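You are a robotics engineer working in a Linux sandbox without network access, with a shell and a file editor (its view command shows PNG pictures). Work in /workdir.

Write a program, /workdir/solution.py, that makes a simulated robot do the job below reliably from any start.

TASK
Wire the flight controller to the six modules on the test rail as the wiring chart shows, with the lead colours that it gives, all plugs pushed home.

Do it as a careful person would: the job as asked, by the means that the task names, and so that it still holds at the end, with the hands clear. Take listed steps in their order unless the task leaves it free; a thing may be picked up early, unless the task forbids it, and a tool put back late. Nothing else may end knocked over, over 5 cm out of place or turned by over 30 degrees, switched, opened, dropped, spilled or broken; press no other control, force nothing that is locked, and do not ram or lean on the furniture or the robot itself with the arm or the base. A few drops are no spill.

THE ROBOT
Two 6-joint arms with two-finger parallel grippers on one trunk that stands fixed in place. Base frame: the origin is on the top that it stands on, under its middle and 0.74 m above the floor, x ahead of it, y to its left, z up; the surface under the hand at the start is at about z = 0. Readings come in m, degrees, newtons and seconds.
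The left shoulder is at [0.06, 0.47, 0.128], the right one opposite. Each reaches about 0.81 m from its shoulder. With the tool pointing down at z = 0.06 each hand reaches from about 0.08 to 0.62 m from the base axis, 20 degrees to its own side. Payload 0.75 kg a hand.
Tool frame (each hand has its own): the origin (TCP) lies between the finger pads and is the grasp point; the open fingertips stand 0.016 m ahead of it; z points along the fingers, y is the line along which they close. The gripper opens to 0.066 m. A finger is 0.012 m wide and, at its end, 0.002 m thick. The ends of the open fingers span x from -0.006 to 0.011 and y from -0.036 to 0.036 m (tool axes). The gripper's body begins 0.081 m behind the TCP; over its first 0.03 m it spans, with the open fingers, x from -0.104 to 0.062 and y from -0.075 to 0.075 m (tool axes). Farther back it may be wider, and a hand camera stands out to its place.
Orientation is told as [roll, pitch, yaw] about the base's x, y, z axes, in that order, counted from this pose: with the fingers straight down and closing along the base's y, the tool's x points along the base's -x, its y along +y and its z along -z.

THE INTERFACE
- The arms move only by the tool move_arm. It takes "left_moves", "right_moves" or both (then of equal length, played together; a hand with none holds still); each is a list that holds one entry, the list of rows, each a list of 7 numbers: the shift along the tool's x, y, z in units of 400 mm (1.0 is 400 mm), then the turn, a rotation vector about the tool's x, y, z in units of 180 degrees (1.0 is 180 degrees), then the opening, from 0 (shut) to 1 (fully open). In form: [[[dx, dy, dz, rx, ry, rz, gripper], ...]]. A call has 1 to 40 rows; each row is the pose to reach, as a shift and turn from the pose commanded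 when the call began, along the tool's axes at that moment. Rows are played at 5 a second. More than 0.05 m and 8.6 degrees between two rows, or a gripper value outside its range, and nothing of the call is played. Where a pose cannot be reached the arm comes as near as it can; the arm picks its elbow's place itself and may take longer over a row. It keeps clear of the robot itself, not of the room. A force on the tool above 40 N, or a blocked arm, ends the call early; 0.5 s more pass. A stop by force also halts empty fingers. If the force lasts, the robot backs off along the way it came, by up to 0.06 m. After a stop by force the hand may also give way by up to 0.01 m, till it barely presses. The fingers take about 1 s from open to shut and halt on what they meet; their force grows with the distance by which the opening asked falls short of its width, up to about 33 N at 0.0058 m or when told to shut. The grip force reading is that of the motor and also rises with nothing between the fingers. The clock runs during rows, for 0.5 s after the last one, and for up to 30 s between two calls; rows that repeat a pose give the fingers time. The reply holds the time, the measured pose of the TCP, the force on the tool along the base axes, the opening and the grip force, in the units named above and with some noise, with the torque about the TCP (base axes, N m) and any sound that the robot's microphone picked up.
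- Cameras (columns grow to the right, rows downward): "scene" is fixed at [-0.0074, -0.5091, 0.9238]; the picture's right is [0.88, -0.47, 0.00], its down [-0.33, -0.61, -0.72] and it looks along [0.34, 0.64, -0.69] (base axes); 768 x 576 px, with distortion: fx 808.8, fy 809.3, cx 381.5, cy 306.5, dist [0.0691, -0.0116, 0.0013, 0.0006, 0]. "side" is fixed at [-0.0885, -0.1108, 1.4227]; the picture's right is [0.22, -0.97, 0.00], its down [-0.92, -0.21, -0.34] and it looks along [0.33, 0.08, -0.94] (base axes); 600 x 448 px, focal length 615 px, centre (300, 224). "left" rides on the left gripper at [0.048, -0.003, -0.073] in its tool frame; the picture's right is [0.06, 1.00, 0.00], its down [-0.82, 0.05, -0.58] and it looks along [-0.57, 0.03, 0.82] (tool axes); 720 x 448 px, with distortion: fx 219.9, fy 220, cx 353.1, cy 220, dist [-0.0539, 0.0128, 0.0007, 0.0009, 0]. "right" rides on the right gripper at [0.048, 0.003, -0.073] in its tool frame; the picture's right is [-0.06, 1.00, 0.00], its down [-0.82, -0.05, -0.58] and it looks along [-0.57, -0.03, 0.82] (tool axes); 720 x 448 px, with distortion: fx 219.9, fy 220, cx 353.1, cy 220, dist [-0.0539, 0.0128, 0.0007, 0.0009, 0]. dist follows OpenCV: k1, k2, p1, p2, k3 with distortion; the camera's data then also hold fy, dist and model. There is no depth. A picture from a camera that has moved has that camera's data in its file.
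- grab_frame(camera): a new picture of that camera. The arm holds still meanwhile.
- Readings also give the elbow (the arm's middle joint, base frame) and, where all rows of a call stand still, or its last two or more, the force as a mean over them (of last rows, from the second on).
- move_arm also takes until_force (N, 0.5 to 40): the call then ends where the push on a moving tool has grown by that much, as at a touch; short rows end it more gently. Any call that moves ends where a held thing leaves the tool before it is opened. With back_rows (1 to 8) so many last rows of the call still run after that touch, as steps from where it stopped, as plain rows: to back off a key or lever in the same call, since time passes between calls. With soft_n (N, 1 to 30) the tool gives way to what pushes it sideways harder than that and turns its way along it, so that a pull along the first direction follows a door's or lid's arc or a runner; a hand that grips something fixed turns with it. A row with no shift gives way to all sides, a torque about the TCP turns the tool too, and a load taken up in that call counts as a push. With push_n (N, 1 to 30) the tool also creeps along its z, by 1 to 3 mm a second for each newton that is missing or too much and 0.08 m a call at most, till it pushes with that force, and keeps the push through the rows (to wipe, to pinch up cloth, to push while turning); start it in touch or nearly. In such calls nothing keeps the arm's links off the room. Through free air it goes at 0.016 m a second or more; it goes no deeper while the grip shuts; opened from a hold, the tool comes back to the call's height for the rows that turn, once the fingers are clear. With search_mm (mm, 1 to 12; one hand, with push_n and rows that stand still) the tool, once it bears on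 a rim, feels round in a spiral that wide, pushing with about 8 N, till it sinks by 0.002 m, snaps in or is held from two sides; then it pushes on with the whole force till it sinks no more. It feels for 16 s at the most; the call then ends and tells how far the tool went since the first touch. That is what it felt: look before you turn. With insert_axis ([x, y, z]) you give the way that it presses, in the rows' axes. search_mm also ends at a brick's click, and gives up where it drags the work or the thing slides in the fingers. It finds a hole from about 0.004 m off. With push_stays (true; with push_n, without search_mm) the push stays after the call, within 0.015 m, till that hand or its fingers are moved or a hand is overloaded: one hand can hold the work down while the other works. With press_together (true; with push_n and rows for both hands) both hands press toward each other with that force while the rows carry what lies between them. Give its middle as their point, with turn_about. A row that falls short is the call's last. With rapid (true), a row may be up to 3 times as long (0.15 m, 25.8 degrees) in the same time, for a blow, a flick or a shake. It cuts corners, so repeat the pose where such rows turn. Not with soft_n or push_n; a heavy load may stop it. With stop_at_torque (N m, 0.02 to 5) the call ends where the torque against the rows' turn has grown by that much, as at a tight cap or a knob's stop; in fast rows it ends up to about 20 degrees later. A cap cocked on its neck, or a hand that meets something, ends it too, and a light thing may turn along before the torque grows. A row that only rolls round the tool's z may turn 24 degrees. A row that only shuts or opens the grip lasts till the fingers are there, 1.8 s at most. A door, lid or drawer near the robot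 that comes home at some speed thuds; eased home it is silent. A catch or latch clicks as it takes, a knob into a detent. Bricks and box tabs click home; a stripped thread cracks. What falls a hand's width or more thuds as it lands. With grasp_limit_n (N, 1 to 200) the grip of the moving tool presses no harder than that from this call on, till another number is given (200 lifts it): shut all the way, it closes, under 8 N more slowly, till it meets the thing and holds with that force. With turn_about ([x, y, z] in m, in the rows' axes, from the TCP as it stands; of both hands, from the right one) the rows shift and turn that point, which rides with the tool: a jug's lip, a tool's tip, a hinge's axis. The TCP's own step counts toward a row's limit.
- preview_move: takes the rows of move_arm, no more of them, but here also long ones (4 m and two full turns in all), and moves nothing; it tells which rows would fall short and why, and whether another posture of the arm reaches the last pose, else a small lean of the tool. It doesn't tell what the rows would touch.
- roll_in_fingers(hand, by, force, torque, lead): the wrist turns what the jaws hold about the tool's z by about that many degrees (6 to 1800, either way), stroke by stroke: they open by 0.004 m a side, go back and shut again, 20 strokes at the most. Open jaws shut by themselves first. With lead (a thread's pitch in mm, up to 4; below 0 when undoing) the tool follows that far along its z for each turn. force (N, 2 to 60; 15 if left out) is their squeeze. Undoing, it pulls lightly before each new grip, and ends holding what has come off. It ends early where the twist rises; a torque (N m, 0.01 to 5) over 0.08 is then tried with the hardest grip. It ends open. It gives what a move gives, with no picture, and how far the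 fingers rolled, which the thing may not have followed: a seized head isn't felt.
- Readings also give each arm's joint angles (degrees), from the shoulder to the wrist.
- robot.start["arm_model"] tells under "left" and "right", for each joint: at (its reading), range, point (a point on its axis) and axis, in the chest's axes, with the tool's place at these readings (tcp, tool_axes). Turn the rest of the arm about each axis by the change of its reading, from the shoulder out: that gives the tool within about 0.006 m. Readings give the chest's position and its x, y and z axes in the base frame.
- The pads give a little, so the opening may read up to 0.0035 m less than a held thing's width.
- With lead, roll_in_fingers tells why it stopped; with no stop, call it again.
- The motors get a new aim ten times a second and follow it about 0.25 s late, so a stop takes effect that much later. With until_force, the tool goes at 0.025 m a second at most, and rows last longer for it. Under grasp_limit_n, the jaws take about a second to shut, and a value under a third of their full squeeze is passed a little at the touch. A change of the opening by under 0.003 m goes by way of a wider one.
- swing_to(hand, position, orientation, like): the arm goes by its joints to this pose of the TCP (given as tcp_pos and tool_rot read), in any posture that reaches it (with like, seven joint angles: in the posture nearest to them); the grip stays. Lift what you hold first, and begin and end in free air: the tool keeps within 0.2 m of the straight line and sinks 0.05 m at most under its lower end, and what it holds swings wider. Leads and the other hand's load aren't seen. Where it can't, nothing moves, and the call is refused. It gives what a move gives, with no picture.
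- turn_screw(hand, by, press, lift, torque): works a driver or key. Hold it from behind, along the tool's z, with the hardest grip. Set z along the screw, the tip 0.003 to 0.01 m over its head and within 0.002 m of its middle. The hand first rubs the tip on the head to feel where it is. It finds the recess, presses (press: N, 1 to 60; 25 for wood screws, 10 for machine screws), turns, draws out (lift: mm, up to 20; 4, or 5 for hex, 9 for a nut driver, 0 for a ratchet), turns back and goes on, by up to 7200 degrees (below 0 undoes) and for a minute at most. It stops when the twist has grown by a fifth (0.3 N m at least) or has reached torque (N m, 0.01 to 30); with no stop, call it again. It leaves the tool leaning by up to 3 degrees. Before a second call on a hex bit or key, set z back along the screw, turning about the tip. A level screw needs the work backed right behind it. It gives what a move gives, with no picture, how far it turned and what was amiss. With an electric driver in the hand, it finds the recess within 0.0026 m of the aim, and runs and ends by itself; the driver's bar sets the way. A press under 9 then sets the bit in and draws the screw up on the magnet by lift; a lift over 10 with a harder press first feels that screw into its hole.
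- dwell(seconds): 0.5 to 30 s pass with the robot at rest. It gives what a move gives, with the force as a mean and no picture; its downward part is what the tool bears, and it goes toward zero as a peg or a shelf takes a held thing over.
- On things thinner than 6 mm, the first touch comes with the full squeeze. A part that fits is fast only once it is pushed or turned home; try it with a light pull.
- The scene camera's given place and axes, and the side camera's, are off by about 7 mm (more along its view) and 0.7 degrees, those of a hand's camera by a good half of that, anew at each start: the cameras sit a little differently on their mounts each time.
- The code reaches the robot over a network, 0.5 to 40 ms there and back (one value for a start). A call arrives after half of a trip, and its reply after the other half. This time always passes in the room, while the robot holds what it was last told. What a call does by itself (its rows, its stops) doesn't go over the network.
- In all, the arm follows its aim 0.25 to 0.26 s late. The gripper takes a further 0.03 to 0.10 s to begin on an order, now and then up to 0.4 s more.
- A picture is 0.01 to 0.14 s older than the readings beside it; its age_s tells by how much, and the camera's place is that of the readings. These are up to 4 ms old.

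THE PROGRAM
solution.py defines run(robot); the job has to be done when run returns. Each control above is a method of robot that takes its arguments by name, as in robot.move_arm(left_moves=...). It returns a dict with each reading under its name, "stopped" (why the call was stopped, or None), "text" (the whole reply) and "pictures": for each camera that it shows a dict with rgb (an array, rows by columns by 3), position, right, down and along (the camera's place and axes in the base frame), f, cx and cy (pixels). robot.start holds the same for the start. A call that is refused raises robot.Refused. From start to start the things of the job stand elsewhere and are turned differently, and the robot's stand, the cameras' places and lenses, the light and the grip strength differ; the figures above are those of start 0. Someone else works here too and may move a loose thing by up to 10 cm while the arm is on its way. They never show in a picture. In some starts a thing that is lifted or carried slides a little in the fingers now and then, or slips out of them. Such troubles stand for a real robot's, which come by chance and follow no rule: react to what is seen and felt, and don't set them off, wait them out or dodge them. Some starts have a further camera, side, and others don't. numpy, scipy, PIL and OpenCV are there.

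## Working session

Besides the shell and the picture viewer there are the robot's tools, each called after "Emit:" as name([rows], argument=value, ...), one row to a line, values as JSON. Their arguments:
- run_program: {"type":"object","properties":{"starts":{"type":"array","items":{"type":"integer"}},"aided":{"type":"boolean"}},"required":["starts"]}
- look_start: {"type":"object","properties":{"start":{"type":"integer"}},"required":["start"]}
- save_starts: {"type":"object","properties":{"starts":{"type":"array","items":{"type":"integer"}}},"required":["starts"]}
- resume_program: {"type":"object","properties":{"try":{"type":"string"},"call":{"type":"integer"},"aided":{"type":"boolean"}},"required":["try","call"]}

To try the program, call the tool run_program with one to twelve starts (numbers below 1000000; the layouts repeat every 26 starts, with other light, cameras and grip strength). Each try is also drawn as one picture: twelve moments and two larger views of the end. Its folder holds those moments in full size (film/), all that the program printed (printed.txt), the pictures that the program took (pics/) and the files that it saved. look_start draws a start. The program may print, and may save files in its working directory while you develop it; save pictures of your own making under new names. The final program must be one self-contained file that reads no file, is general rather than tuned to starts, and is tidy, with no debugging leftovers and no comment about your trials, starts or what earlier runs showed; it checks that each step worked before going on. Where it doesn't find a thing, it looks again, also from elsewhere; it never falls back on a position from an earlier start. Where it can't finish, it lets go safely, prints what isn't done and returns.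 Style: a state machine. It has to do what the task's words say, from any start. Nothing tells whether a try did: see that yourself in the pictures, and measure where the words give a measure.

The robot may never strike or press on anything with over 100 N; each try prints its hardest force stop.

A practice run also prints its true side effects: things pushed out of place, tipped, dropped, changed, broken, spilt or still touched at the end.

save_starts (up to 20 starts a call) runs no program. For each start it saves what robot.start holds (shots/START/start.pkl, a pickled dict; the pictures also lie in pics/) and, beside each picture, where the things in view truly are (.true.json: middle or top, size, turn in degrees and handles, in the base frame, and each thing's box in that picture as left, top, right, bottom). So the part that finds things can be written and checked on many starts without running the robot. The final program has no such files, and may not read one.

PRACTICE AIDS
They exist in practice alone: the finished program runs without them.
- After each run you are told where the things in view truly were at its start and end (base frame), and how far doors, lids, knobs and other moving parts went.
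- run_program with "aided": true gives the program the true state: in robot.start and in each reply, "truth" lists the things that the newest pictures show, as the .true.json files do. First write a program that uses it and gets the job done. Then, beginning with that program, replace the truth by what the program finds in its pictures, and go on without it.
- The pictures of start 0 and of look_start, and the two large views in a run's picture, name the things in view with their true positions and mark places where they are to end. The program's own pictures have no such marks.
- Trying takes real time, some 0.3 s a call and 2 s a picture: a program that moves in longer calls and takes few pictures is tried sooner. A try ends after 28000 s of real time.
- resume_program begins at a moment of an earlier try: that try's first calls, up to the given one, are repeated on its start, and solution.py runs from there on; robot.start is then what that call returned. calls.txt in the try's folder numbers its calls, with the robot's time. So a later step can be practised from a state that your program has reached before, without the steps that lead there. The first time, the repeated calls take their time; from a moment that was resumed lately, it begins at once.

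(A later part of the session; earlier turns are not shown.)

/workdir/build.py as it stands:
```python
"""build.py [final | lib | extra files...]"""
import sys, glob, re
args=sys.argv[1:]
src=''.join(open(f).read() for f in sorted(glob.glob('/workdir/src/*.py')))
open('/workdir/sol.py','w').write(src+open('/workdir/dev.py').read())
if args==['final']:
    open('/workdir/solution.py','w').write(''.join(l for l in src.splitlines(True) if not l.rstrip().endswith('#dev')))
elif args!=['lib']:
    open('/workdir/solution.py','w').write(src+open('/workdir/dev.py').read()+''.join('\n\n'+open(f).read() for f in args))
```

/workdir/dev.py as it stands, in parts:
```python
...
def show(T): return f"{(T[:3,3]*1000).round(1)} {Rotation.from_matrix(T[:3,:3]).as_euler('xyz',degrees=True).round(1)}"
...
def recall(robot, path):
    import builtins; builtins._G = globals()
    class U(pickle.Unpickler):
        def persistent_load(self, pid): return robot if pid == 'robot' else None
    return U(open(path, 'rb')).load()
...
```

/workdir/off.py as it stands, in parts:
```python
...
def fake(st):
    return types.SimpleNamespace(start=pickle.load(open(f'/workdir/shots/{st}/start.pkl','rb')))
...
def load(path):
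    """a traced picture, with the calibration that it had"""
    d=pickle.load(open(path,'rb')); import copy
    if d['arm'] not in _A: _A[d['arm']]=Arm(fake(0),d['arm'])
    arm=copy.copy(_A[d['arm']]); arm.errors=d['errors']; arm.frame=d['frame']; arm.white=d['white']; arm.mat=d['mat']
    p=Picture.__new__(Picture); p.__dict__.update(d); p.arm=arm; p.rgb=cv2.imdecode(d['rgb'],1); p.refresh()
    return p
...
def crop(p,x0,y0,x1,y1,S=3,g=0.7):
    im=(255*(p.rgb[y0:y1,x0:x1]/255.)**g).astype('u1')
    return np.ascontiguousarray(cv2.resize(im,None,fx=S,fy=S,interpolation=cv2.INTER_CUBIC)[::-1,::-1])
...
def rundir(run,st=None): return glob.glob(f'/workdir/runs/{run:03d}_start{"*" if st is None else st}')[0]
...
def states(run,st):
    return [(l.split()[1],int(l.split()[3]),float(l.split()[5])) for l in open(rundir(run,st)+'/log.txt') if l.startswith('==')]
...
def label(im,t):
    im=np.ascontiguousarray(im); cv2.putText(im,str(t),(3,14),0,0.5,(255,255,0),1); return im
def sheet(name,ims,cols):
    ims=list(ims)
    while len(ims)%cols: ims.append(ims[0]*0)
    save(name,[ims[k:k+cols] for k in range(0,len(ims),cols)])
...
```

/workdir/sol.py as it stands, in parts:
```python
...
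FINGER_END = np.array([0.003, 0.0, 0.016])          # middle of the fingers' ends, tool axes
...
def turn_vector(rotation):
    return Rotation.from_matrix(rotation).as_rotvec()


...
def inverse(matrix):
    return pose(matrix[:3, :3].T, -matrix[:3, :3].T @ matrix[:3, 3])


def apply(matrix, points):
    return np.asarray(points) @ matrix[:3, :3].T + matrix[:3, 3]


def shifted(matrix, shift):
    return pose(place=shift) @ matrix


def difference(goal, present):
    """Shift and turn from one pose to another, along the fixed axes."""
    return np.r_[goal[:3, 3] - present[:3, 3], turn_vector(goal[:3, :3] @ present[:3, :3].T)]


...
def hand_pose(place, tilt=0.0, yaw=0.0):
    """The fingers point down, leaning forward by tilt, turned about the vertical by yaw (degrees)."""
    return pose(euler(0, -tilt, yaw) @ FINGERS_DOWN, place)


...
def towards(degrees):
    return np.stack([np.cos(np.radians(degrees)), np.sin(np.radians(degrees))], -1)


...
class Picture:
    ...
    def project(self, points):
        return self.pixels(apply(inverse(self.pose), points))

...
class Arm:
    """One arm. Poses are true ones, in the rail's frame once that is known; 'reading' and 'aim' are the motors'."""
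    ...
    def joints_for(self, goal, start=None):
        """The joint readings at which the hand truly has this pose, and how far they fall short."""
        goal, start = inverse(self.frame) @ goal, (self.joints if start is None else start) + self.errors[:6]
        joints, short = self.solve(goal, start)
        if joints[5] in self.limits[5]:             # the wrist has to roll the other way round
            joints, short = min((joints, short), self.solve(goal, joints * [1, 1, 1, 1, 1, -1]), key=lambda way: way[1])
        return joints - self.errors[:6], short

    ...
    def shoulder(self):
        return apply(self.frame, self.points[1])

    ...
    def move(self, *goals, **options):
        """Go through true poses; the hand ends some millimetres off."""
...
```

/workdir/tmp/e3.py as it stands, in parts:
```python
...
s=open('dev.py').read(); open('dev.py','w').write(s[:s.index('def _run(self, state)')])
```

View /workdir/runs/023_start108/film.png

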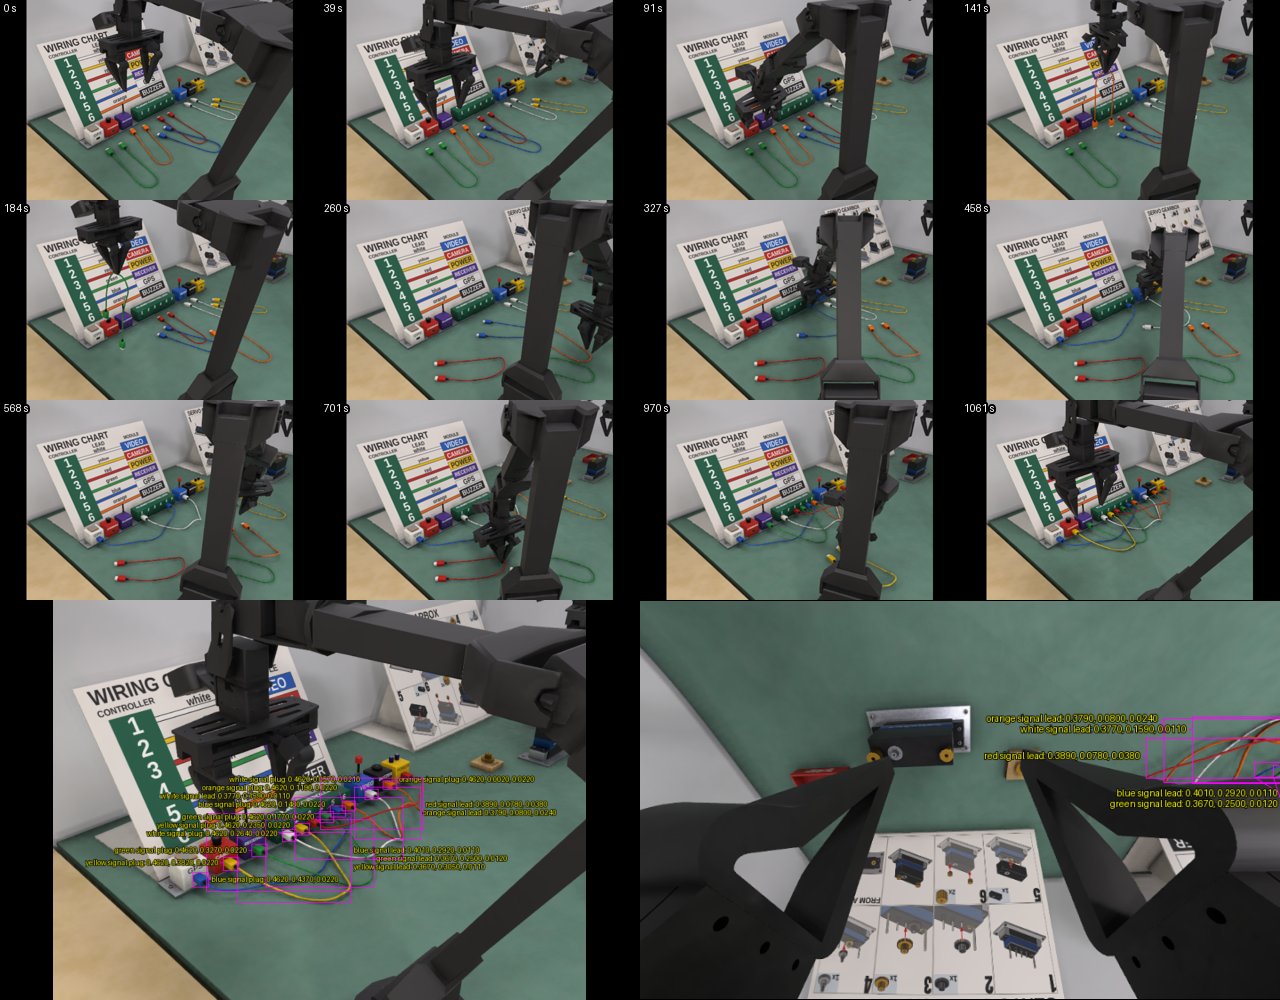

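```bash
cd /workdir && for s in 105 110; do echo "--- $s"; python3 tl.py 23 $s | cut -c1-150 | sed 's/bad cable alone/bad/' ; done | awk '!/ IN$/ || /TEST/' | head -110
```

```text
--- 105
65/390s (white: lift blue l yaw -96 to 0 @-271,32 -404,63 -212,63) a0.001,0.99 op1.9/14
88/496s (white: lift red l yaw -108 to 45 @-231,-15 -361,-311 -225,-175) a0.001,0.89 op2.0/14
112/569s (white: lift white l yaw -42 to 0 @-248,-271 -229,-37 -37,-37) a0.0005,0.99 op2.1/14
220/802s (red: lift yellow l yaw -72 to 0 @-225,-301 -404,-37 -212,-37) a0.0,0.99 op2.3/10
294/954s (red: take red 2 l 0  @-253,-160 -10,14) op12.9/29 t miss[3.4 0. 1.7] t miss[ 5.2 -0.4 -0.6] t miss[ 5.3 -0.4 -0.4] t miss[ 5. -0.7 -0.5] t m
461/1337s (orange: lift orange l yaw -76 to 30 @-232,172 -312,-288 -137,-187) a0.0,0.99 op2.7/12
494/1420s (orange: lift orange l yaw -79 to 30 @-319,-279 -304,-283 -137,-187) a0.0,0.98 op1.9/12
604/1646s (green: lift green l yaw -31 to -15 @-184,69 -223,187 -37,138) a-0.0005,0.99 op2.5/13
706/1864s (blue: lift yellow l yaw -86 to -15 @-417,-36 -403,-37 -212,-87) a0.0095,1.0 a-0.001,1.0 op0.0/29 !!bad
729/1914s (blue: lift yellow l yaw -118 to -15 @-413,-18 -422,-31 -212,-87) a0.0075,0.99 a-0.0005,0.98 op0.0/29 !!bad
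752/1960s (blue: lift blue l yaw -82 to 0 @-406,55 -229,213 -37,213) a-0.001,0.98 op2.4/14
868/2247s (yellow: lift yellow r yaw 125 to 0 @-421,-52 -319,-262 -112,-262) a-0.0055,0.99 a0.0005,0.99 op0.8/30 !!bad
892/2289s (yellow: lift yellow r yaw 81 to 0 @-426,-31 -314,-262 -112,-262) a-0.014,0.97 a0.0015,0.95 op0.6/27 !!bad
917/2400s W (none [])
937/2447s (yellow: lift yellow l yaw -101 to 0 @-428,-31 -397,75 -200,75) a0.01,0.99 a-0.0015,1.0 op0.1/29 !!bad
959/2494s (yellow: lift yellow l yaw -128 to 0 @-420,-15 -402,75 -200,75) a0.0065,0.99 a-0.0005,0.97 op0.0/29 !!bad
982/2541s (yellow: lift yellow r yaw 77 to 0 @-432,-29 -317,-250 -125,-250) a-0.0105,0.95 a-0.001,0.94 op1.4/13
1009/2624s (yellow: lift yellow l yaw -92 to 0 @-328,-260 -412,75 -200,75) a0.004,0.99 a-0.001,0.99 op0.4/24 !!bad
1033/2678s (yellow: lift yellow l yaw -130 to 0 @-316,-217 -417,75 -200,75) a-0.0015,0.98 op0.2/29 !!bad
1054/2726s (yellow: lift yellow r yaw 28 to 0 @-306,-205 -330,-275 -100,-275) a0.0,0.98 op1.9/14
1079/2811s (yellow: lift yellow l yaw -50 to 0 @-332,-328 -392,75 -200,75) a0.014,0.99 a-0.002,1.0 op0.0/29 !!bad
1103/2864s (yellow: lift yellow l yaw -76 to 0 @-339,-313 -412,75 -200,75) a0.0085,0.98 a-0.0015,0.99 op0.1/29 !!bad
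1126/2912s (yellow: lift yellow l yaw -25 to 0 @-326,-342 -412,75 -200,75) a0.0,0.0 !!cable isn't where it was
1140/2943s (yellow: lift yellow l yaw -100 to 0 @-342,-298 -422,75 -200,75) a0.0025,0.99 op0.2/29 !!bad
1161/2989s (yellow: lift yellow l yaw -120 to 0 @-338,-280 -430,75 -200,75) a-0.001,0.99 op1.0/29 !!bad
1182/3035s (yellow: lift yellow r yaw 18 to 0 @-306,-337 -330,-275 -100,-275) a0.0,0.97 op1.8/14
1207/3115s (yellow: lift yellow l yaw -134 to 0 @-319,-232 -397,75 -200,75) a-0.0015,0.99 op0.7/26 !!bad
1229/3159s W (none [])
1248/3196s (yellow: lift yellow l yaw -135 to 0 @-316,-228 -392,75 -200,75) a-0.001,1.0 op1.0/29 !!bad
1268/3237s (yellow: lift yellow r yaw 25 to 0 @-300,-216 -324,-262 -112,-262) a0.0,0.99 op2.0/14
1293/3314s (yellow: lift yellow l yaw -90 to 0 @-336,-282 -392,75 -200,75) a0.004,0.98 a-0.0005,0.97 op0.6/29 !!bad
1317/3366s (yellow: lift yellow l yaw -63 to 0 @-332,-300 -407,75 -200,75) a0.0055,0.95 a-0.0005,0.94 op2.0/13
1422/3635s check finish
--- 110
65/410s (white: lift blue l yaw -100 to 0 @-222,92 -417,50 -225,50) a-0.001,0.99 op2.5/11
88/515s (white: lift red l yaw -63 to 60 @-241,-116 -321,-304 -225,-137) a-0.0005,0.95 op2.2/12
149/659s (white: lift white l yaw -39 to 0 @-75,-108 -101,63 -37,63) a0.001,1.0 op2.1/12
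173/718s (white: take white 0 l 20  @-63,69 -10,73) op13.1/22 h0.53 lay_down
200/772s (white: take white 0 l 20  @-49,63 -10,73) op13.3/22 h0.52 lay_down
228/830s (white: take white 0 l 20  @-50,64 -10,73) op12.8/22 h0.55 lay_down
293/950s (red: lift yellow l yaw -82 to 45 @-206,-263 -323,-73 -187,63) a-0.0005,0.98 op2.2/13
372/1138s (red: take red 2 r 20 relay @-254,-135 -10,14) op12.8/22 lay_down
438/1267s (orange: lift orange l yaw -116 to 30 @-215,158 -308,-286 -137,-187) a-0.0015,0.99 op2.1/12
542/1505s (green: lift green l yaw -40 to 0 @-171,57 -254,138 -62,138) a0.0,0.99 op2.3/12
566/1565s (green: lift yellow l yaw -51 to 15 @-338,-69 -310,-287 -125,-237) a0.005,0.98 a0.0,0.95 op0.2/22 !!bad
589/1606s (green: lift yellow l yaw -28 to 15 @-324,-82 -320,-290 -125,-237) a0.0055,0.94 a-0.0005,0.95 op0.5/22 !!bad
612/1645s (green: lift yellow l yaw -89 to -30 @-346,-53 -409,-31 -225,-137) a0.005,0.99 a0.0,0.97 op0.2/22 !!bad
635/1682s (green: lift green l yaw -78 to 0 @-260,126 -242,138 -50,138) a0.0065,0.98 a-0.0005,0.98 op0.0/22 !!bad
658/1728s (green: lift green l yaw -116 to 0 @-256,145 -257,138 -50,138) a0.004,1.0 a-0.0005,0.99 op0.9/19 !!bad
681/1771s (green: lift green l yaw -48 to 0 @-256,110 -267,138 -50,138) a0.0045,0.89 a0.0,0.87 op0.6/22 !!bad
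704/1814s (green: lift green l yaw 26 to -60 @-244,159 -177,312 -62,113) a0.0,0.97 op2.2/12
728/1874s (green: lift green l yaw 65 to 0 @-210,300 -254,138 -62,138) a-0.0055,0.99 a0.0005,0.99 op0.6/22 !!bad
751/1923s (green: lift green l yaw 33 to 0 @-201,313 -262,138 -50,138) a-0.005,0.97 a0.0,0.92 op1.9/11
777/1991s (green: lift blue l yaw -68 to 15 @-438,42 -310,-287 -125,-237) a0.0,0.0 !!cable isn't where it was
791/2023s (green: lift blue l yaw -97 to 15 @-439,59 -325,-291 -125,-237) a0.0,0.0 !!cable isn't where it was
805/2053s (green: lift blue l yaw -133 to 15 @-434,76 -320,-290 -125,-237) a0.0,0.0 !!cable isn't where it was
819/2087s (green: lift blue l yaw -47 to 45 @-427,28 -425,75 -275,225) a0.0145,0.84 a0.0,0.83 op2.1/13
845/2195s (green: lift yellow l yaw 7 to 0 @-310,-89 -459,-12 -237,-12) a0.001,0.94 op2.0/12
947/2461s (blue: lift blue l yaw -26 to 15 @-417,72 -247,156 -37,213) a0.0,0.95 op0.5/22 !!bad
968/2503s (blue: lift blue l yaw -13 to 15 @-398,67 -422,78 -200,138) a-0.002,0.99 op1.8/12
992/2577s (blue: lift yellow l yaw 2 to -15 @-425,35 -403,-24 -212,-75) a0.001,0.98 op2.1/12
1016/2650s (blue: take blue 6 l 20  @-262,148 -10,245) !!the fingers didn't get down beside plug
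1038/2690s (blue: take blue 6 l 20  @-262,148 -10,245) !!the fingers didn't get down beside plug
1060/2733s (blue: lift blue l yaw -15 to 0 @-401,62 -430,75 -200,75) a0.0,0.99 op2.5/13
1084/2818s (blue: take blue 4 l 20  @-333,30 -10,-44) !!the fingers didn't get down beside plug
1106/2865s (blue: take blue 4 l 20  @-328,39 -10,-44) !!the fingers didn't get down beside plug
1128/2905s (blue: take blue 4 l 20  @-326,45 -10,-44) !!the fingers didn't get down beside plug
1150/2944s (blue: lift blue l yaw -14 to 0 @-402,64 -430,75 -200,75) a0.0015,0.99 op0.2/0 !!bad
1171/2986s (yellow: lift yellow l yaw -119 to 15 @-412,-31 -432,-9 -212,50) a0.003,0.99 a-0.0005,0.98 op1.8/12
1197/3066s (yellow: take yellow 7 l 20  @-310,77 -10,190) !!the fingers didn't get down beside plug
1219/3104s (yellow: take yellow 7 l 20  @-311,82 -10,190) !!the fingers didn't get down beside plug
1241/3143s (yellow: take yellow 7 l 20  @-313,87 -10,190) !!the fingers didn't get down beside plug
1263/3178s (yellow: lift yellow l yaw -63 to 0 @-435,-22 -412,50 -200,50) a0.007,0.97 a-0.001,0.96 op1.3/14
1289/3256s (yellow: lift yellow l yaw -73 to 0 @-422,40 -392,63 -200,63) a0.006,0.99 a-0.0005,0.99 op2.0/12
1315/3329s (yellow: lift yellow l yaw -62 to 0 @-395,39 -407,50 -200,50) a0.0035,0.97 a0.0,0.95 op2.0/13
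1341/3411s (yellow: take yellow 1 l 20  @-244,21 -10,44) op13.2/22 t t t t t t t t t t t t t t t t t t t t !!plug didn't go in lay_down
1575/4013s W (none [])
1665/4220s check finish
```

```bash
cd /workdir && cat > tmp/t_pin.py <<'EOF'
"""t_pin.py RUN st:call ... : the last overview crop and the pictures of a pinch"""
from off import *
run=int(sys.argv[1]); rows=[]
for a in sys.argv[2:]:
    st,c=map(int,a.split(':'))
    S=states(run,st); k=[i for i,s in enumerate(S) if s[0]=='scan' and s[1]==c][0]
    c0,c1=S[k+1][1],S[k+2][1]
    fs=[f for f in sorted(glob.glob(rundir(run,st)+'/pk/*.pkl')) if c0<int(f[-8:-4])<=c1]
    ps=[load(f) for f in fs]; ps=[ps[0],ps[-2],ps[-1]]
    row=[]
    for p in ps:
        tip=apply(p.tool,FINGER_END); u=p.project(tip).round().astype(int)
        im=crop(p,u[0]-70,u[1]-70,u[0]+70,u[1]+30,S=2)
        row.append(label(im,f'{st}:{c} z{tip[2]*1000:.1f} op{p.opening*1000:.1f}'))
    rows+=row
sheet('a',rows,6)
EOF
./py tmp/t_pin.py 23 105:706 105:937 105:1009 105:1079 105:1140 105:1248 110:566 110:635 110:681 110:947; awk '/== scan call 635/,/== scan call 658/' runs/023_start110/log.txt | grep -A16 "== pinch" | grep -v pic | cut -c1-150
```

```text
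== pinch call 646 t 1703
647 mv l n15 [-257.7  119.6   49.2] [  0.3  -0.5 -78.1] e[ 0.5  1.1 -0.8] F[ 0.3 -0.4  3. ] op16.1 sq0.0  
# aside 0.0065 0.98
649 mv l n3 [-254.   122.8   36.6] [ -0.    0.  -78.2] e[ 1.7  1.7 -0.8] F[-0.4 -0.2  2.6] op16.1 sq0.0  
# aside -0.0005 0.98
651 mv l n2 [-251.9  125.4   30.7] [ -0.    0.  -78.3] e[-0.2  0.3 -0.5] F[ 0.1 -0.1  2.9] op16.1 sq0.0  
652 mv l n2 [-253.   126.3   23.7] [  0.1  -0.2 -78.8] e[-0.5 -1.6 -0.5] F[ 0.6 -0.4  2.3] op16.1 sq0.1  
653 mv l n2 [-253.   125.9   15.9] [  0.    0.1 -78.2] e[-0.1 -1.8 -0.7] F[0.9 0.6 6.7] op16.2 sq0.4  
654 mv l n1 [-252.6  126.1   16. ] [ -0.1  -0.  -78.4] e[ 3.2 -4.   3.7] F[-2.6  2.9 -1.2] op16.1 sq0.1  
655 mv l n6 [-252.4  125.5   16. ] [  0.   -0.  -78.5] e[ 3.  -3.4  3.7] F[-1.5  0.6  0.6] op0.0 sq22.3 {'grasp_limit_n': 12} 
657 mv l n4 [-251.7  125.8   16.3] [  0.   -0.1 -78.2] e[ 2.3 -3.7  3.4] F[-1.   0.5 -1.6] op22.1 sq0.1 {'grasp_limit_n': 200} 
658 mv l n3 [-250.4  124.    40.9] [  0.3  -0.4 -78.1] e[ 4.3 -3.9  8. ] F[ 0.1 -0.2 -4.9] op22.1 sq0.1  
# SETBACK green the fingers didn't get its cable alone
== scan call 658 t 1728
```

View /workdir/tmp/a.png

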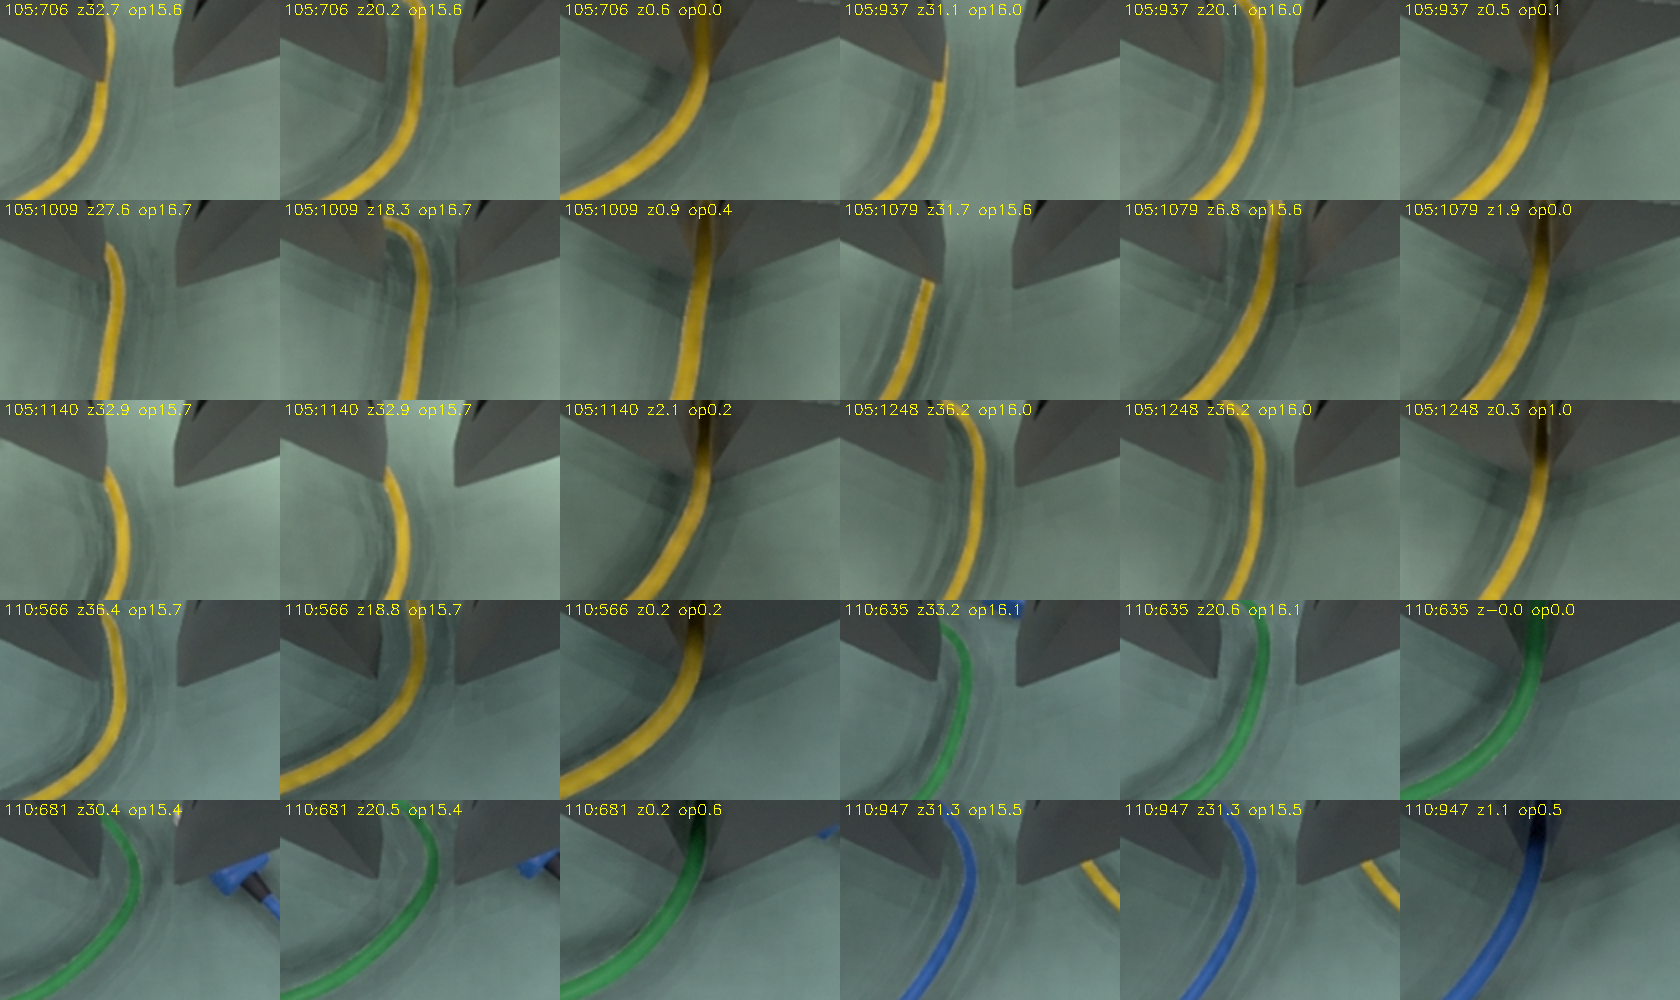

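```bash
cd /workdir && for c in 1016 1197; do awk "/== scan call $c /,/SETBACK/" runs/023_start110/log.txt | grep -A16 "== inspect" | grep -v "pic\|# over\|# beside" | cut -c1-140; done; awk "/== scan call 1341 /,/SETBACK/" runs/023_start110/log.txt | grep -A26 "== carry" | grep -v "pic" | cut -c1-130; grep "^l" runs/023_start110/leads.txt | tail -1; ./py -c "
from off import *
for c in (1016,1197,1341):
    j=recall(fake(0),f'runs/023_start110/state/{c:04d}_scan.pkl')[0]; print(np.degrees(j.left.lead).round(2), np.degrees(j.left.errors[:6]).round(2))"
```

```text
== inspect call 1027 t 2673
1028 mv l n9 [-283.1  142.6   78.8] [ -0.6 -20.   10.5] e[2.  0.9 2.4] F[ 0.4 -0.4  2.2] op24.2 sq0.1  
# near [-261.5  148.4    4. ] [-1.4 -0.6  9.6] 0.98; [-262.2  148.4    3.8] [65.7  2.2 10.2] 0.93;
1030 mv l n4 [-265.4  145.8   44.4] [ -0.4 -20.2   9.4] e[1.2 1.8 1.3] F[-1.2 -0.9  2.6] op24.2 sq0.1  
# close [-261.7  148.4    4. ] [-0.3 -0.2  9.6] 0.98
== grasp call 1031 t 2682
1032 mv l n2 [-265.5  146.7   36.6] [ -0.3 -20.    9.9] e[0.7 2.3 1.1] F[-0.6 -0.9  3.5] op24.2 sq0.1  
1033 mv l n2 [-266.1  148.2   30.3] [ -0.3 -20.1   9.8] e[1.  1.6 1. ] F[-0.3 -1.1  4.4] op24.2 sq0.1  
1034 mv l n2 [-266.1  148.5   24.5] [ -0.1 -20.   10.1] e[1.1 0.9 0.7] F[-0.4 -0.7  1.9] op24.2 sq0.0  
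1035 mv l n1 [-265.3  149.6   23.9] [  0.1 -20.   10. ] e[ 0.4 -0.6 -3. ] F[-1.4 -0.4  2.1] op24.2 sq0.1  
1036 mv l n1 [-265.3  149.6   23.8] [  0.1 -19.9  10. ] e[-0.6 -2.  -6.6] F[-1.1 -0.3  2. ] op24.2 sq0.1  
1037 mv l n1 [-265.3  148.8   23.8] [ -0.1 -19.9   9.9] e[-0.6 -2.7 -6.8] F[-0.2 -2.9  1.3] op24.2 sq0.0  
== inspect call 1208 t 3086
1209 mv l n9 [-328.4   76.2   86.1] [  0.3 -20.   12.8] e[ -2.4  -0.4 -12.2] F[0.1 0.  2.9] op24.4 sq0.0  
# near [-310.3   76.3    5.7] [-0.2  2.8 13. ] 0.97; [-310.3   76.8    4.1] [72.1  6.1 14.9] 0.89;
1211 mv l n4 [-313.1   83.1   47.4] [  1.2 -20.   13. ] e[ -3.6  -1.7 -11.9] F[-1.  -1.1  1.6] op24.4 sq0.0  
# close [-310.3   76.5    5.4] [ 0.4  2.6 13.2] 0.97
== grasp call 1212 t 3096
1213 mv l n2 [-312.2   82.    39.1] [  1.2 -20.6  12.6] e[ -4.6  -1.9 -11.1] F[0.7 0.1 2.6] op24.4 sq0.1  
1214 mv l n2 [-312.6   80.2   32.9] [  1.4 -20.5  12.8] e[ -4.3  -1.5 -10.1] F[-0.5  0.6  1.8] op24.4 sq0.0  
1215 mv l n2 [-312.7   80.2   27.8] [  1.3 -20.5  12.8] e[ -4.1  -0.9 -11.1] F[-1.3 -0.1  3.3] op24.4 sq0.1  
1216 mv l n1 [-313.1   81.3   23.7] [  1.2 -20.5  13. ] e[ -3.8  -1.1 -11.3] F[ 0.6 -1.2  3.1] op24.4 sq0.0  
1217 mv l n1 [-313.1   81.1   21.9] [  1.4 -20.6  12.9] e[ -3.6  -1.2 -10.2] F[-0.7 -1.2  2.8] op24.4 sq0.1  
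1218 mv l n1 [-313.1   81.2   21.8] [  1.4 -20.6  12.8] e[ -3.6  -1.3 -10.1] F[-0.2 -0.8  3.2] op24.4 sq0.1  
== carry call 1365 t 3457
1366 mv l n10 [-57.8  49.   37.6] [  0.7 -20.2   0.4] e[ -1.8  -4.3 -11.2] F[ 0.3 -1.4  1.1] op13.2 sq22.7  
1367 mv l n3 [-51.2  49.   33.3] [  0.9 -19.6   0.3] e[ 1.6 -6.6 -5.5] F[-4.3  3.5  0.6] op13.2 sq21.8  
# held [ 0.2 -0.2 16.7] [ 179.8  -21.  -179.5] 0.98
== align call 1368 t 3470
1369 mv l n2 [-42.5  47.1  35.6] [  0.5 -20.3   0.7] e[ 1.  -5.9 -6. ] F[-4.8  2.9  1.5] op13.2 sq22.0  
1370 mv l n2 [-38.2  48.8  35.2] [  0.6 -20.2   0.2] e[ 2.  -7.  -5.1] F[-4.2  3.2  0.1] op13.2 sq21.9  
1371 mv l n1 [-33.8  45.7  36.5] [  0.4 -20.4   0.2] e[ 1.4 -6.7 -5.5] F[-5.2  3.5  0.7] op13.2 sq22.2  
1372 mv l n2 [-28.8  48.3  36.4] [  0.5 -20.5   1.1] e[ 1.4 -6.3 -5.5] F[-4.2  2.7 -0.7] op13.2 sq22.0  
1373 mv l n1 [-26.8  47.3  36. ] [  0.5 -20.5   1.2] e[ 1.6 -6.9 -5. ] F[-4.   4.1  0.1] op13.2 sq21.7  
# tip [-4.1  4.  -0.8]
1374 mv l n3 [-50.2  47.2  34.6] [  0.8 -20.3   0.4] e[-2.5 -6.1 -0.1] F[ 5.4 -3.8 -2.2] op13.2 sq22.0  
1375 mv l n3 [-41.8  48.7  37.8] [  0.3 -20.9   1.4] e[ 2.  -5.9 -5.7] F[-4.4  2.8  0. ] op13.2 sq21.9  
1376 mv l n1 [-38.   47.1  37.4] [  0.5 -20.3   0.5] e[ 2.1 -5.9 -6.7] F[-4.9  2.5 -0.2] op13.2 sq21.7  
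1377 mv l n1 [-33.5  47.2  36.7] [  0.4 -20.3   0.7] e[ 1.8 -5.5 -6.8] F[-4.3  2.9  0.5] op13.2 sq21.5  
1378 mv l n1 [-31.1  48.9  35.9] [  0.7 -20.3   0.2] e[ 2.9 -6.7 -6.3] F[-4.4  3.6  0.5] op13.2 sq22.0  
1379 mv l n1 [-26.8  46.3  36.1] [  0.7 -20.5   0.1] e[ 2.2 -6.7 -6.2] F[-4.9  2.7  1.3] op13.2 sq22.0  
# tip [-4.1  2.8 -0.7]
1380 mv l n3 [-51.6  47.5  33.8] [  0.8 -20.3   0.1] e[-1.3 -6.1  0.8] F[ 4.8 -3.8 -2.1] op13.2 sq22.1  
1381 mv l n3 [-40.1  48.4  36.8] [  0.3 -20.8   1.2] e[ 1.4 -6.5 -5.3] F[-3.8  3.2 -0.4] op13.2 sq22.1  
1382 mv l n1 [-37.1  44.3  36.2] [  0.2 -20.6   0.2] e[-0.1 -6.9 -5.4] F[-4.6  3.  -0.3] op13.2 sq21.7  
1383 mv l n2 [-32.3  46.4  37.1] [ -0.  -20.7   0.7] e[ 1.3 -5.6 -5.9] F[-4.4  3.1  0.5] op13.2 sq21.7  
1384 mv l n1 [-29.   44.3  36.8] [ -0.  -20.8   0.7] e[ 0.7 -5.7 -5.8] F[-5.3  3.4  0. ] op13.2 sq22.0  
1385 mv l n2 [-24.   48.5  36.5] [  0.3 -20.8  -0.1] e[ 0.7 -7.5 -5.4] F[-3.6  3.6  0.9] op13.2 sq21.8  
# tip [-1.3  4.8 -0.3]
1386 mv l n4 [-50.7  48.8  35.4] [  0.7 -20.4   0.2] e[-2.3 -7.5  0.5] F[ 5.7 -3.8 -2.3] op13.2 sq22.1  
l -0.767 -27.373 117.606 -1.077 88.164 2.621 0.610 -0.823 -0.535 0.212 0.395 0.697 -59.208 -63.135 51.736 23.381 30.374 -52.621
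[[ 0.11 -1.26 -0.83 -0.15 -0.06 -0.18]
 [ 0.26 -0.05  0.07  0.31  0.14  0.26]] [ 0.   -0.1   0.04  1.05  1.01 -3.4 ]
[[ 0.2  -0.07  0.01 -0.27 -0.9  -0.43]
 [ 0.6   1.34  0.72  0.48 -0.4   0.08]] [ 0.   -0.1   0.04  1.05  1.01 -3.4 ]
[[ 0.18  0.3   0.08 -0.2  -0.9  -0.53]
 [ 0.57  1.4   0.67  0.34 -0.4  -0.3 ]] [ 0.   -0.1   0.04  1.05  1.01 -3.4 ]
```

```bash
cd /workdir && awk '/== scan/{c=$4; n=0} / mv l /{ if ($0 ~ /\[-1(4[0-9]|5[0-9])\.[0-9]? +1[01][0-9]/) {match($0,/e\[[^]]*\]/); printf "%s:%s ", c, substr($0,RSTART,RLENGTH)} }' runs/023_start110/log.txt; echo; awk "/== scan call 968 /,/== scan call 1016/" runs/023_start110/log.txt | grep -A7 "== hoist" | cut -c1-170;  awk "/== scan call 1150 /,/== scan call 1197/" runs/023_start110/log.txt | grep -A11 "== pinch" | grep -v pic| cut -c1-170
```

```text
65:e[0.8 2.3 8.2] 88:e[ 2.3 -1.9 10.2] 112:e[1.1 5.3 9. ] 149:e[-0.5  4.5  6.3] 173:e[-1.4  0.5  8.3] 200:e[1.5 1.8 9.9] 228:e[-0.2  2.1 10.8] 256:e[-1.3  1.8  9.2] 293:e[0.3 2.5 6.8] 317:e[ 3.3 -0.   5.4] 372:e[2.1 2.8 8. ] 400:e[2.1 0.7 8.8] 438:e[0.8 2.1 5.9] 462:e[1.1 1.3 8.5] 499:e[-0.9  2.1  9.5] 542:e[-0.   4.1  8.4] 566:e[-1.4  0.4  9.1] 589:e[ 2.  -0.6  7.5] 612:e[-2.2  0.6  8.4] 635:e[ 0.6 -1.6  6.8] 658:e[1.  2.2 5.2] 681:e[1.8 1.  7.6] 704:e[-3.4  2.   6.4] 728:e[-1.2 -0.1  6.9] 751:e[-0.4 -0.9  8.2] 777:e[-4.1  0.6  5.3] 791:e[-2.7  2.6  7.6] 805:e[ 1.3 -0.   8.5] 819:e[ 0.2 -2.8  3.2] 845:e[2.6 3.5 7.7] 869:e[-1.   1.2  8.1] 905:e[-1.4  0.6  4.4] 947:e[-0.4  0.2  7.3] 968:e[-1.2  3.1  6.8] 992:e[-2.9  1.7  9.1] 1016:e[-0.4  2.4  6.5] 1038:e[-1.7 -4.7  0.7] 1060:e[-1.  -5.6  0.9] 1084:e[-0.1 -2.3 -4. ] 1106:e[-3.7 -0.3  1.2] 1128:e[-2.1 -2.1 -6.7] 1150:e[-5.9 -0.6 -2.6] 1171:e[ 1.   0.3 -4.2] 1197:e[-1.9  0.4 -5.5] 1219:e[-4.  -1.9 -2.6] 1241:e[-4.5 -1.9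  1.4] 1263:e[-1.4 -4.4 -5.6] 1289:e[-1.6 -3.8 -0.2] 1315:e[-5.6 -1.1 -5.1] 1341:e[-5.  -1.  -6.3] 1501:e[-4.4 -0.3 -2.9] 1538:e[-2.3  0.8  8.8] 1575:e[-0.8 -1.4  8.3] 1594:e[-5.6 -0.2  8.8] 1630:e[0.2 1.4 6. ] 
== hoist call 987 t 2541
988 mv l n19 [-336.   141.2  280.9] [ -1.3  -1.  -13.2] e[ 0.  -1.1  3.9] F[-0.9  1.8 -3.9] op1.8 sq13.0  
989 mv l n14 [-222.   126.7  272.7] [ -0.4   0.5 -74.9] e[ 2.8 -0.5  5.9] F[-3.3  1.3 -2.2] op1.8 sq12.5  
990 mv l n31 [-422.    76.1   21.5] [  0.1  -0.  -74.8] e[ 0.7 -0.3 -0.9] F[ 0.4 -1.5  2.3] op1.8 sq13.0  
991 mv l n4 [-422.1   76.4   20.8] [  0.2   0.2 -74.8] e[ 0.8 -0.6 -0.2] F[0.2 0.6 1.3] op22.3 sq0.0 {'grasp_limit_n': 200} 
992 mv l n4 [-421.6   75.6   45.7] [  0.2   0.3 -75. ] e[-0.4 -6.   5.9] F[ 0.  -1.  -4.1] op22.3 sq0.1  
== scan call 992 t 2577
993 mv l n2 [-421.1   78.5  109.4] [  0.3   0.3 -75.3] e[-0.1 -7.   6.5] F[-0.3 -0.3 -3.6] op22.3 sq0.0  
--
== hoist call 1011 t 2615
1012 mv l n16 [-428.9   22.8  242.7] [-0.4  0.1  1.9] e[ 0.1 -1.9  9.6] F[ 0.8 -0.2 -3.5] op2.1 sq12.5  
1013 mv l n16 [-230.6  -67.6  245.5] [-0.   0.2 74.7] e[-0.2 -1.6  4.5] F[-1.8  3.2 -2.5] op2.1 sq12.8  
1014 mv l n27 [-402.1  -22.9   23.7] [-0.1  0.1 75. ] e[-1.6  0.6 -0.5] F[ 0.7 -1.2  2.1] op2.1 sq12.6  
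1015 mv l n4 [-402.3  -21.9   23.1] [ 0.  0. 75.] e[-1.5 -0.4  0.1] F[ 0.6 -0.4  2.7] op22.1 sq0.0 {'grasp_limit_n': 200} 
1016 mv l n4 [-402.9  -20.7   46.8] [ 0.1  0.  75. ] e[-0.5 -6.8 10.4] F[-0.3  0.2 -3.9] op22.1 sq0.1  
== scan call 1016 t 2650
== pinch call 1161 t 2965
1162 mv l n10 [-398.    67.8   52.6] [ -0.   -0.1 -14. ] e[ -2.7   0.3 -11.1] F[ 1.1 -0.6  2.7] op16.5 sq0.0  
# aside 0.0015 0.99
1164 mv l n4 [-398.    71.8   37.1] [  1.1   0.1 -13.9] e[ -2.8  -0.1 -10.4] F[-0.4 -1.5  3.3] op16.5 sq0.1  
1165 mv l n3 [-397.9   69.4   26.5] [  1.2   0.2 -13.9] e[ -2.9   0.7 -10.9] F[ 0.2 -0.9  3.1] op16.5 sq0.0  
1166 mv l n2 [-398.    69.3   18.5] [  1.1   0.2 -13.9] e[ -2.9   2.  -11.2] F[-0.3 -0.6  2.6] op16.5 sq0.1  
1167 mv l n1 [-398.2   74.1   20.7] [  2.2   0.5 -13.9] e[-1.7 -1.8 -6.6] F[ 0.4 -1.9 -2.8] op16.5 sq0.0  
1168 mv l n6 [-398.    74.2   20.9] [  2.3   0.4 -13.9] e[-1.9 -1.9 -6.8] F[-0.2 -2.2 -2.5] op0.2 sq0.1 {'grasp_limit_n': 12} 
1170 mv l n4 [-397.9   74.2   21. ] [  2.3   0.4 -13.8] e[-2.  -1.9 -6.9] F[-0.7 -2.6 -2.7] op22.3 sq0.1 {'grasp_limit_n': 200} 
1171 mv l n4 [-397.9   79.6   48.5] [  3.4   0.7 -13.7] e[-2.  -6.2 -4. ] F[-0.1  1.  -3.6] op22.3 sq0.0  
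--
== pinch call 1182 t 3008
1183 mv l n21 [-412.9  -29.6   48. ] [  -0.     0.6 -119.2] e[-2.6  0.1 -9.2] F[-0.3 -0.5  3.1] op16.1 sq0.1  
# aside 0.003 0.99
1185 mv l n3 [-408.9  -29.9   34.7] [  -0.6    1.2 -118.9] e[-3.8 -1.2 -7.7] F[0.1 2.2 0. ] op16.1 sq0.0  
# aside -0.0005 0.98
1187 mv l n2 [-410.   -32.6   31.7] [  -0.3    0.7 -119.2] e[-6.2  0.8 -9. ] F[-0.8 -0.7  2.5] op16.1 sq0.2  
1188 mv l n2 [-411.   -31.8   24. ] [  -0.3    0.6 -119.3] e[-5.2  1.  -9. ] F[ 1.3 -0.4  2.3] op16.1 sq0.0  
1189 mv l n2 [-411.2  -32.2   16.3] [  -0.3    0.6 -119.3] e[-4.9  1.1 -9.3] F[0.3 0.2 5.3] op16.1 sq0.0  
1190 mv l n1 [-410.   -29.4   16.5] [  -0.6    1.3 -119.4] e[-3.8 -3.4 -3.3] F[-0.3 -0.5 -1.3] op16.1 sq0.1  
1191 mv l n6 [-409.   -29.7   16.7] [  -0.4    1.4 -119.4] e[-4.8 -3.1 -3.5] F[-0.7 -0.3  0.3] op1.8 sq11.8 {'grasp_limit_n': 12} 
```

```bash
cd /workdir && cat > tmp/x2.py <<'EOF'


def run(robot):
    arm = Arm(robot, "left")
    def rows(*goals): return [[np.r_[(inverse(arm.reading) @ g)[:3, 3] / 0.4, turn_vector((inverse(arm.reading) @ g)[:3, :3]) / np.pi, 0.35].tolist() for g in goals]]
    g = hand_pose((0.213, 0.344, 0.017), 20, 10)
    print(np.degrees(arm.joints_for(g)[0]).round())
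    r = robot.preview_move(left_moves=rows(shifted(g, (0, 0, 0.06)), shifted(g, (0, 0, 0.02)), shifted(g, (0, 0, 0.007)), g))
    print(r["text"], {k: v for k, v in r.items() if k != "text"}.keys())
    g = hand_pose((0.19, 0.37, 0.05), 20, 10)
    r = robot.preview_move(left_moves=rows(shifted(g, (0, 0, 0.06)), g))
    print(r["text"])
    arm.move(shifted(g, (0, 0, 0.1)), g)
    print(arm.text, arm.stopped, show(arm.tool))
    arm.move(shifted(g, (0.1, 0, 0.1)))
    print(difference(arm.aim, arm.reading).round(4))
EOF
python3 build.py tmp/x2.py
```

```text
(no output)
```

Emit:
run_program(starts=[110], aided=true)

```text
start 110: the program ran to its end; ended at 4 s after 5 calls; force stops 0; side effects: none; picture: runs/024_start110/film.png
truly, at the start (base frame, m): blue signal lead middle [0.322, 0.267, 0.002]; blue signal plug middle [0.426, 0.264, 0.005], turned -104.0 degrees; blue signal plug middle [0.415, 0.221, 0.005], turned -104.0 degrees; yellow signal lead middle [0.34, -0.063, 0.002]; yellow signal plug middle [0.438, -0.031, 0.005], turned -84.0 degrees; yellow signal plug middle [0.443, -0.075, 0.005], turned -84.0 degrees; green signal lead middle [0.258, 0.356, 0.003]; green signal plug middle [0.333, 0.427, 0.005], turned -59.0 degrees; green signal plug middle [0.356, 0.389, 0.005], turned -59.0 degrees; white signal lead middle [0.285, 0.099, 0.004]; white signal plug middle [0.386, 0.069, 0.005], turned -120.0 degrees; white signal plug middle [0.361, 0.029, 0.005], turned -117.0 degrees; orange signal lead middle [0.329, 0.335, 0.002]; orange signal plug middle [0.433, 0.345, 0.005], turned -97.0 degrees; orange signal plug middle [0.427, 0.301, 0.005], turned -97.0 degrees; red signal lead middle [0.3, 0.105, 0.003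]
truly, at the end (base frame, m): blue signal lead middle [0.322, 0.267, 0.002]; blue signal plug middle [0.426, 0.264, 0.005], turned -104.0 degrees; blue signal plug middle [0.415, 0.221, 0.005], turned -104.0 degrees; yellow signal lead middle [0.34, -0.063, 0.002]; yellow signal plug middle [0.438, -0.031, 0.005], turned -84.0 degrees; yellow signal plug middle [0.443, -0.075, 0.005], turned -84.0 degrees; green signal lead middle [0.258, 0.356, 0.003]; green signal plug middle [0.333, 0.427, 0.005], turned -59.0 degrees; green signal plug middle [0.356, 0.389, 0.005], turned -59.0 degrees; white signal lead middle [0.285, 0.099, 0.004]; white signal plug middle [0.386, 0.069, 0.005], turned -120.0 degrees; white signal plug middle [0.361, 0.029, 0.005], turned -117.0 degrees; orange signal lead middle [0.329, 0.335, 0.002]; orange signal plug middle [0.433, 0.345, 0.005], turned -97.0 degrees; orange signal plug middle [0.427, 0.301, 0.005], turned -97.0 degrees; red signal lead middle [0.3, 0.105, 0.003]
[ 58. -17. 157. -31.  37.  93.]
every row is in reach dict_keys(['stopped', 'every row is in reach', 'truth', 'pictures'])
left hand would fall short: row 2 (row 2: the arm would meet the robot's body; short by 0.019 m and 0.0 degrees; no clear posture reaches the last pose from here; it does with the tool turned by [8.0, 12.0, 4.0] degrees about the base axes)
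time_s: 3.0
left_tcp_pos: [0.1886, 0.3714, 0.0767]
left_tool_rot: [-0.3, -19.9, 10.4]
left_contact_force: [0.6, 0.5, 3.8]
left_moment: [0.07, 0.11, 0.09]
left_opening: 0.0661
left_grip_force: 0.0
left_joint angles: [60.8, -38.9, 0.0, 155.5, -22.1, 58.4, 81.9]
left_elbow: [-0.0099, 0.5947, 0.3979]
left hand out of reach, approached as far as the arm can: row 8 (row 8: the arm would meet the robot's body; short by 0.031 m and 0.0 degrees)
right_tcp_pos: [0.3956, -0.4694, 0.2034]
right_tool_rot: [0.1, 0.7, 0.3]
right_contact_force: [1.9, 0.9, 1.4]
right_moment: [0.02, 0.16, 0.01]
right_opening: 0.066
right_grip_force: 0.1
right_joint angles: [0.1, -3.8, 0.0, 99.2, 0.1, 85.4, -0.2]
right_elbow: [0.1006, -0.4681, 0.4308]
left joints allow a turn about the tool's z of: [90.0, 0.0]
chest position: [0.0, -0.0, 0.128]
chest axes: [[1.0, 0.0, 0.0], [0.0, 1.0, 0.0], [0.0, 0.0, 1.0]] None [188.6 371.4  76.7] [-179.7   19.9 -169.6]
[ 0.0043 -0.0008 -0.0253 -0.0038 -0.0092  0.0055]
```

```bash
cd /workdir && cat > tmp/x2.py <<'EOF'


def run(robot):
    import re
    arm = Arm(robot, "left"); out = []
    def rows(*goals): return [[np.r_[(inverse(arm.reading) @ g)[:3, 3] / 0.4, turn_vector((inverse(arm.reading) @ g)[:3, :3]) / np.pi, 0.35].tolist() for g in goals]]
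    radii = np.arange(0.30, 0.079, -0.01)
    for b, z, tilt, rel in itertools.product((-45, -80), (0.017, 0.06, 0.25), (-25, 0, 14, 20, 30), (0, 45, 90, 125, -45, -90)):
        if z > 0.1 and tilt: continue
        gs = [hand_pose((*(arm.shoulder[:2] + r * towards(b)), z), tilt, b + rel) for r in radii]
        try: t = robot.preview_move(left_moves=rows(*gs))["text"]
        except robot.Refused as e: t = 'REF ' + str(e)
        out.append((b, z, tilt, rel, gs, t))
    # toward the trunk
    for y, z, tilt, yaw in itertools.product((0.0, 0.08, 0.16), (0.017, 0.25), (0, 20), (0, -45, -90, -135, 45)):
        gs = [hand_pose((x, y, z), tilt, yaw) for x in np.arange(0.26, 0.019, -0.01)]
        try: t = robot.preview_move(left_moves=rows(*gs))["text"]
        except robot.Refused as e: t = 'REF ' + str(e)
        out.append((('y', y), z, tilt, yaw, gs, t))
    pickle.dump(out, open('prev.pkl', 'wb'))
EOF
python3 build.py tmp/x2.py
```

```text
(no output)
```

Emit:
run_program(starts=[110], aided=true)

```text
start 110: the program ran to its end; ended at 5 s after 192 calls; force stops 0; side effects: none; picture: runs/025_start110/film.png
truly, at the start (base frame, m): blue signal lead middle [0.322, 0.267, 0.002]; blue signal plug middle [0.426, 0.264, 0.005], turned -104.0 degrees; blue signal plug middle [0.415, 0.221, 0.005], turned -104.0 degrees; yellow signal lead middle [0.34, -0.063, 0.002]; yellow signal plug middle [0.438, -0.031, 0.005], turned -84.0 degrees; yellow signal plug middle [0.443, -0.075, 0.005], turned -84.0 degrees; green signal lead middle [0.258, 0.356, 0.003]; green signal plug middle [0.333, 0.427, 0.005], turned -59.0 degrees; green signal plug middle [0.356, 0.389, 0.005], turned -59.0 degrees; white signal lead middle [0.285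, 0.099, 0.004]; white signal plug middle [0.386, 0.069, 0.005], turned -120.0 degrees; white signal plug middle [0.361, 0.029, 0.005], turned -117.0 degrees; orange signal lead middle [0.329, 0.335, 0.002]; orange signal plug middle [0.433, 0.345, 0.005], turned -97.0 degrees; orange signal plug middle [0.427, 0.301, 0.005], turned -97.0 degrees; red signal lead middle [0.3, 0.105, 0.003]
truly, at the end (base frame, m): blue signal lead middle [0.322, 0.267, 0.002]; blue signal plug middle [0.426, 0.264, 0.005], turned -104.0 degrees; blue signal plug middle [0.415, 0.221, 0.005], turned -104.0 degrees; yellow signal lead middle [0.34, -0.063, 0.002]; yellow signal plug middle [0.438, -0.031, 0.005], turned -84.0 degrees; yellow signal plug middle [0.443, -0.075, 0.005], turned -84.0 degrees; green signal lead middle [0.258, 0.356, 0.003]; green signal plug middle [0.333, 0.427, 0.005], turned -59.0 degrees; green signal plug middle [0.356, 0.389, 0.005], turned -59.0 degrees; white signal lead middle [0.285, 0.099, 0.004]; white signal plug middle [0.386, 0.069, 0.005], turned -120.0 degrees; white signal plug middle [0.361, 0.029, 0.005], turned -117.0 degrees; orange signal lead middle [0.329, 0.335, 0.002]; orange signal plug middle [0.433, 0.345, 0.005], turned -97.0 degrees; orange signal plug middle [0.427, 0.301, 0.005], turned -97.0 degrees; red signal lead middle [0.3, 0.105, 0.003]
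```

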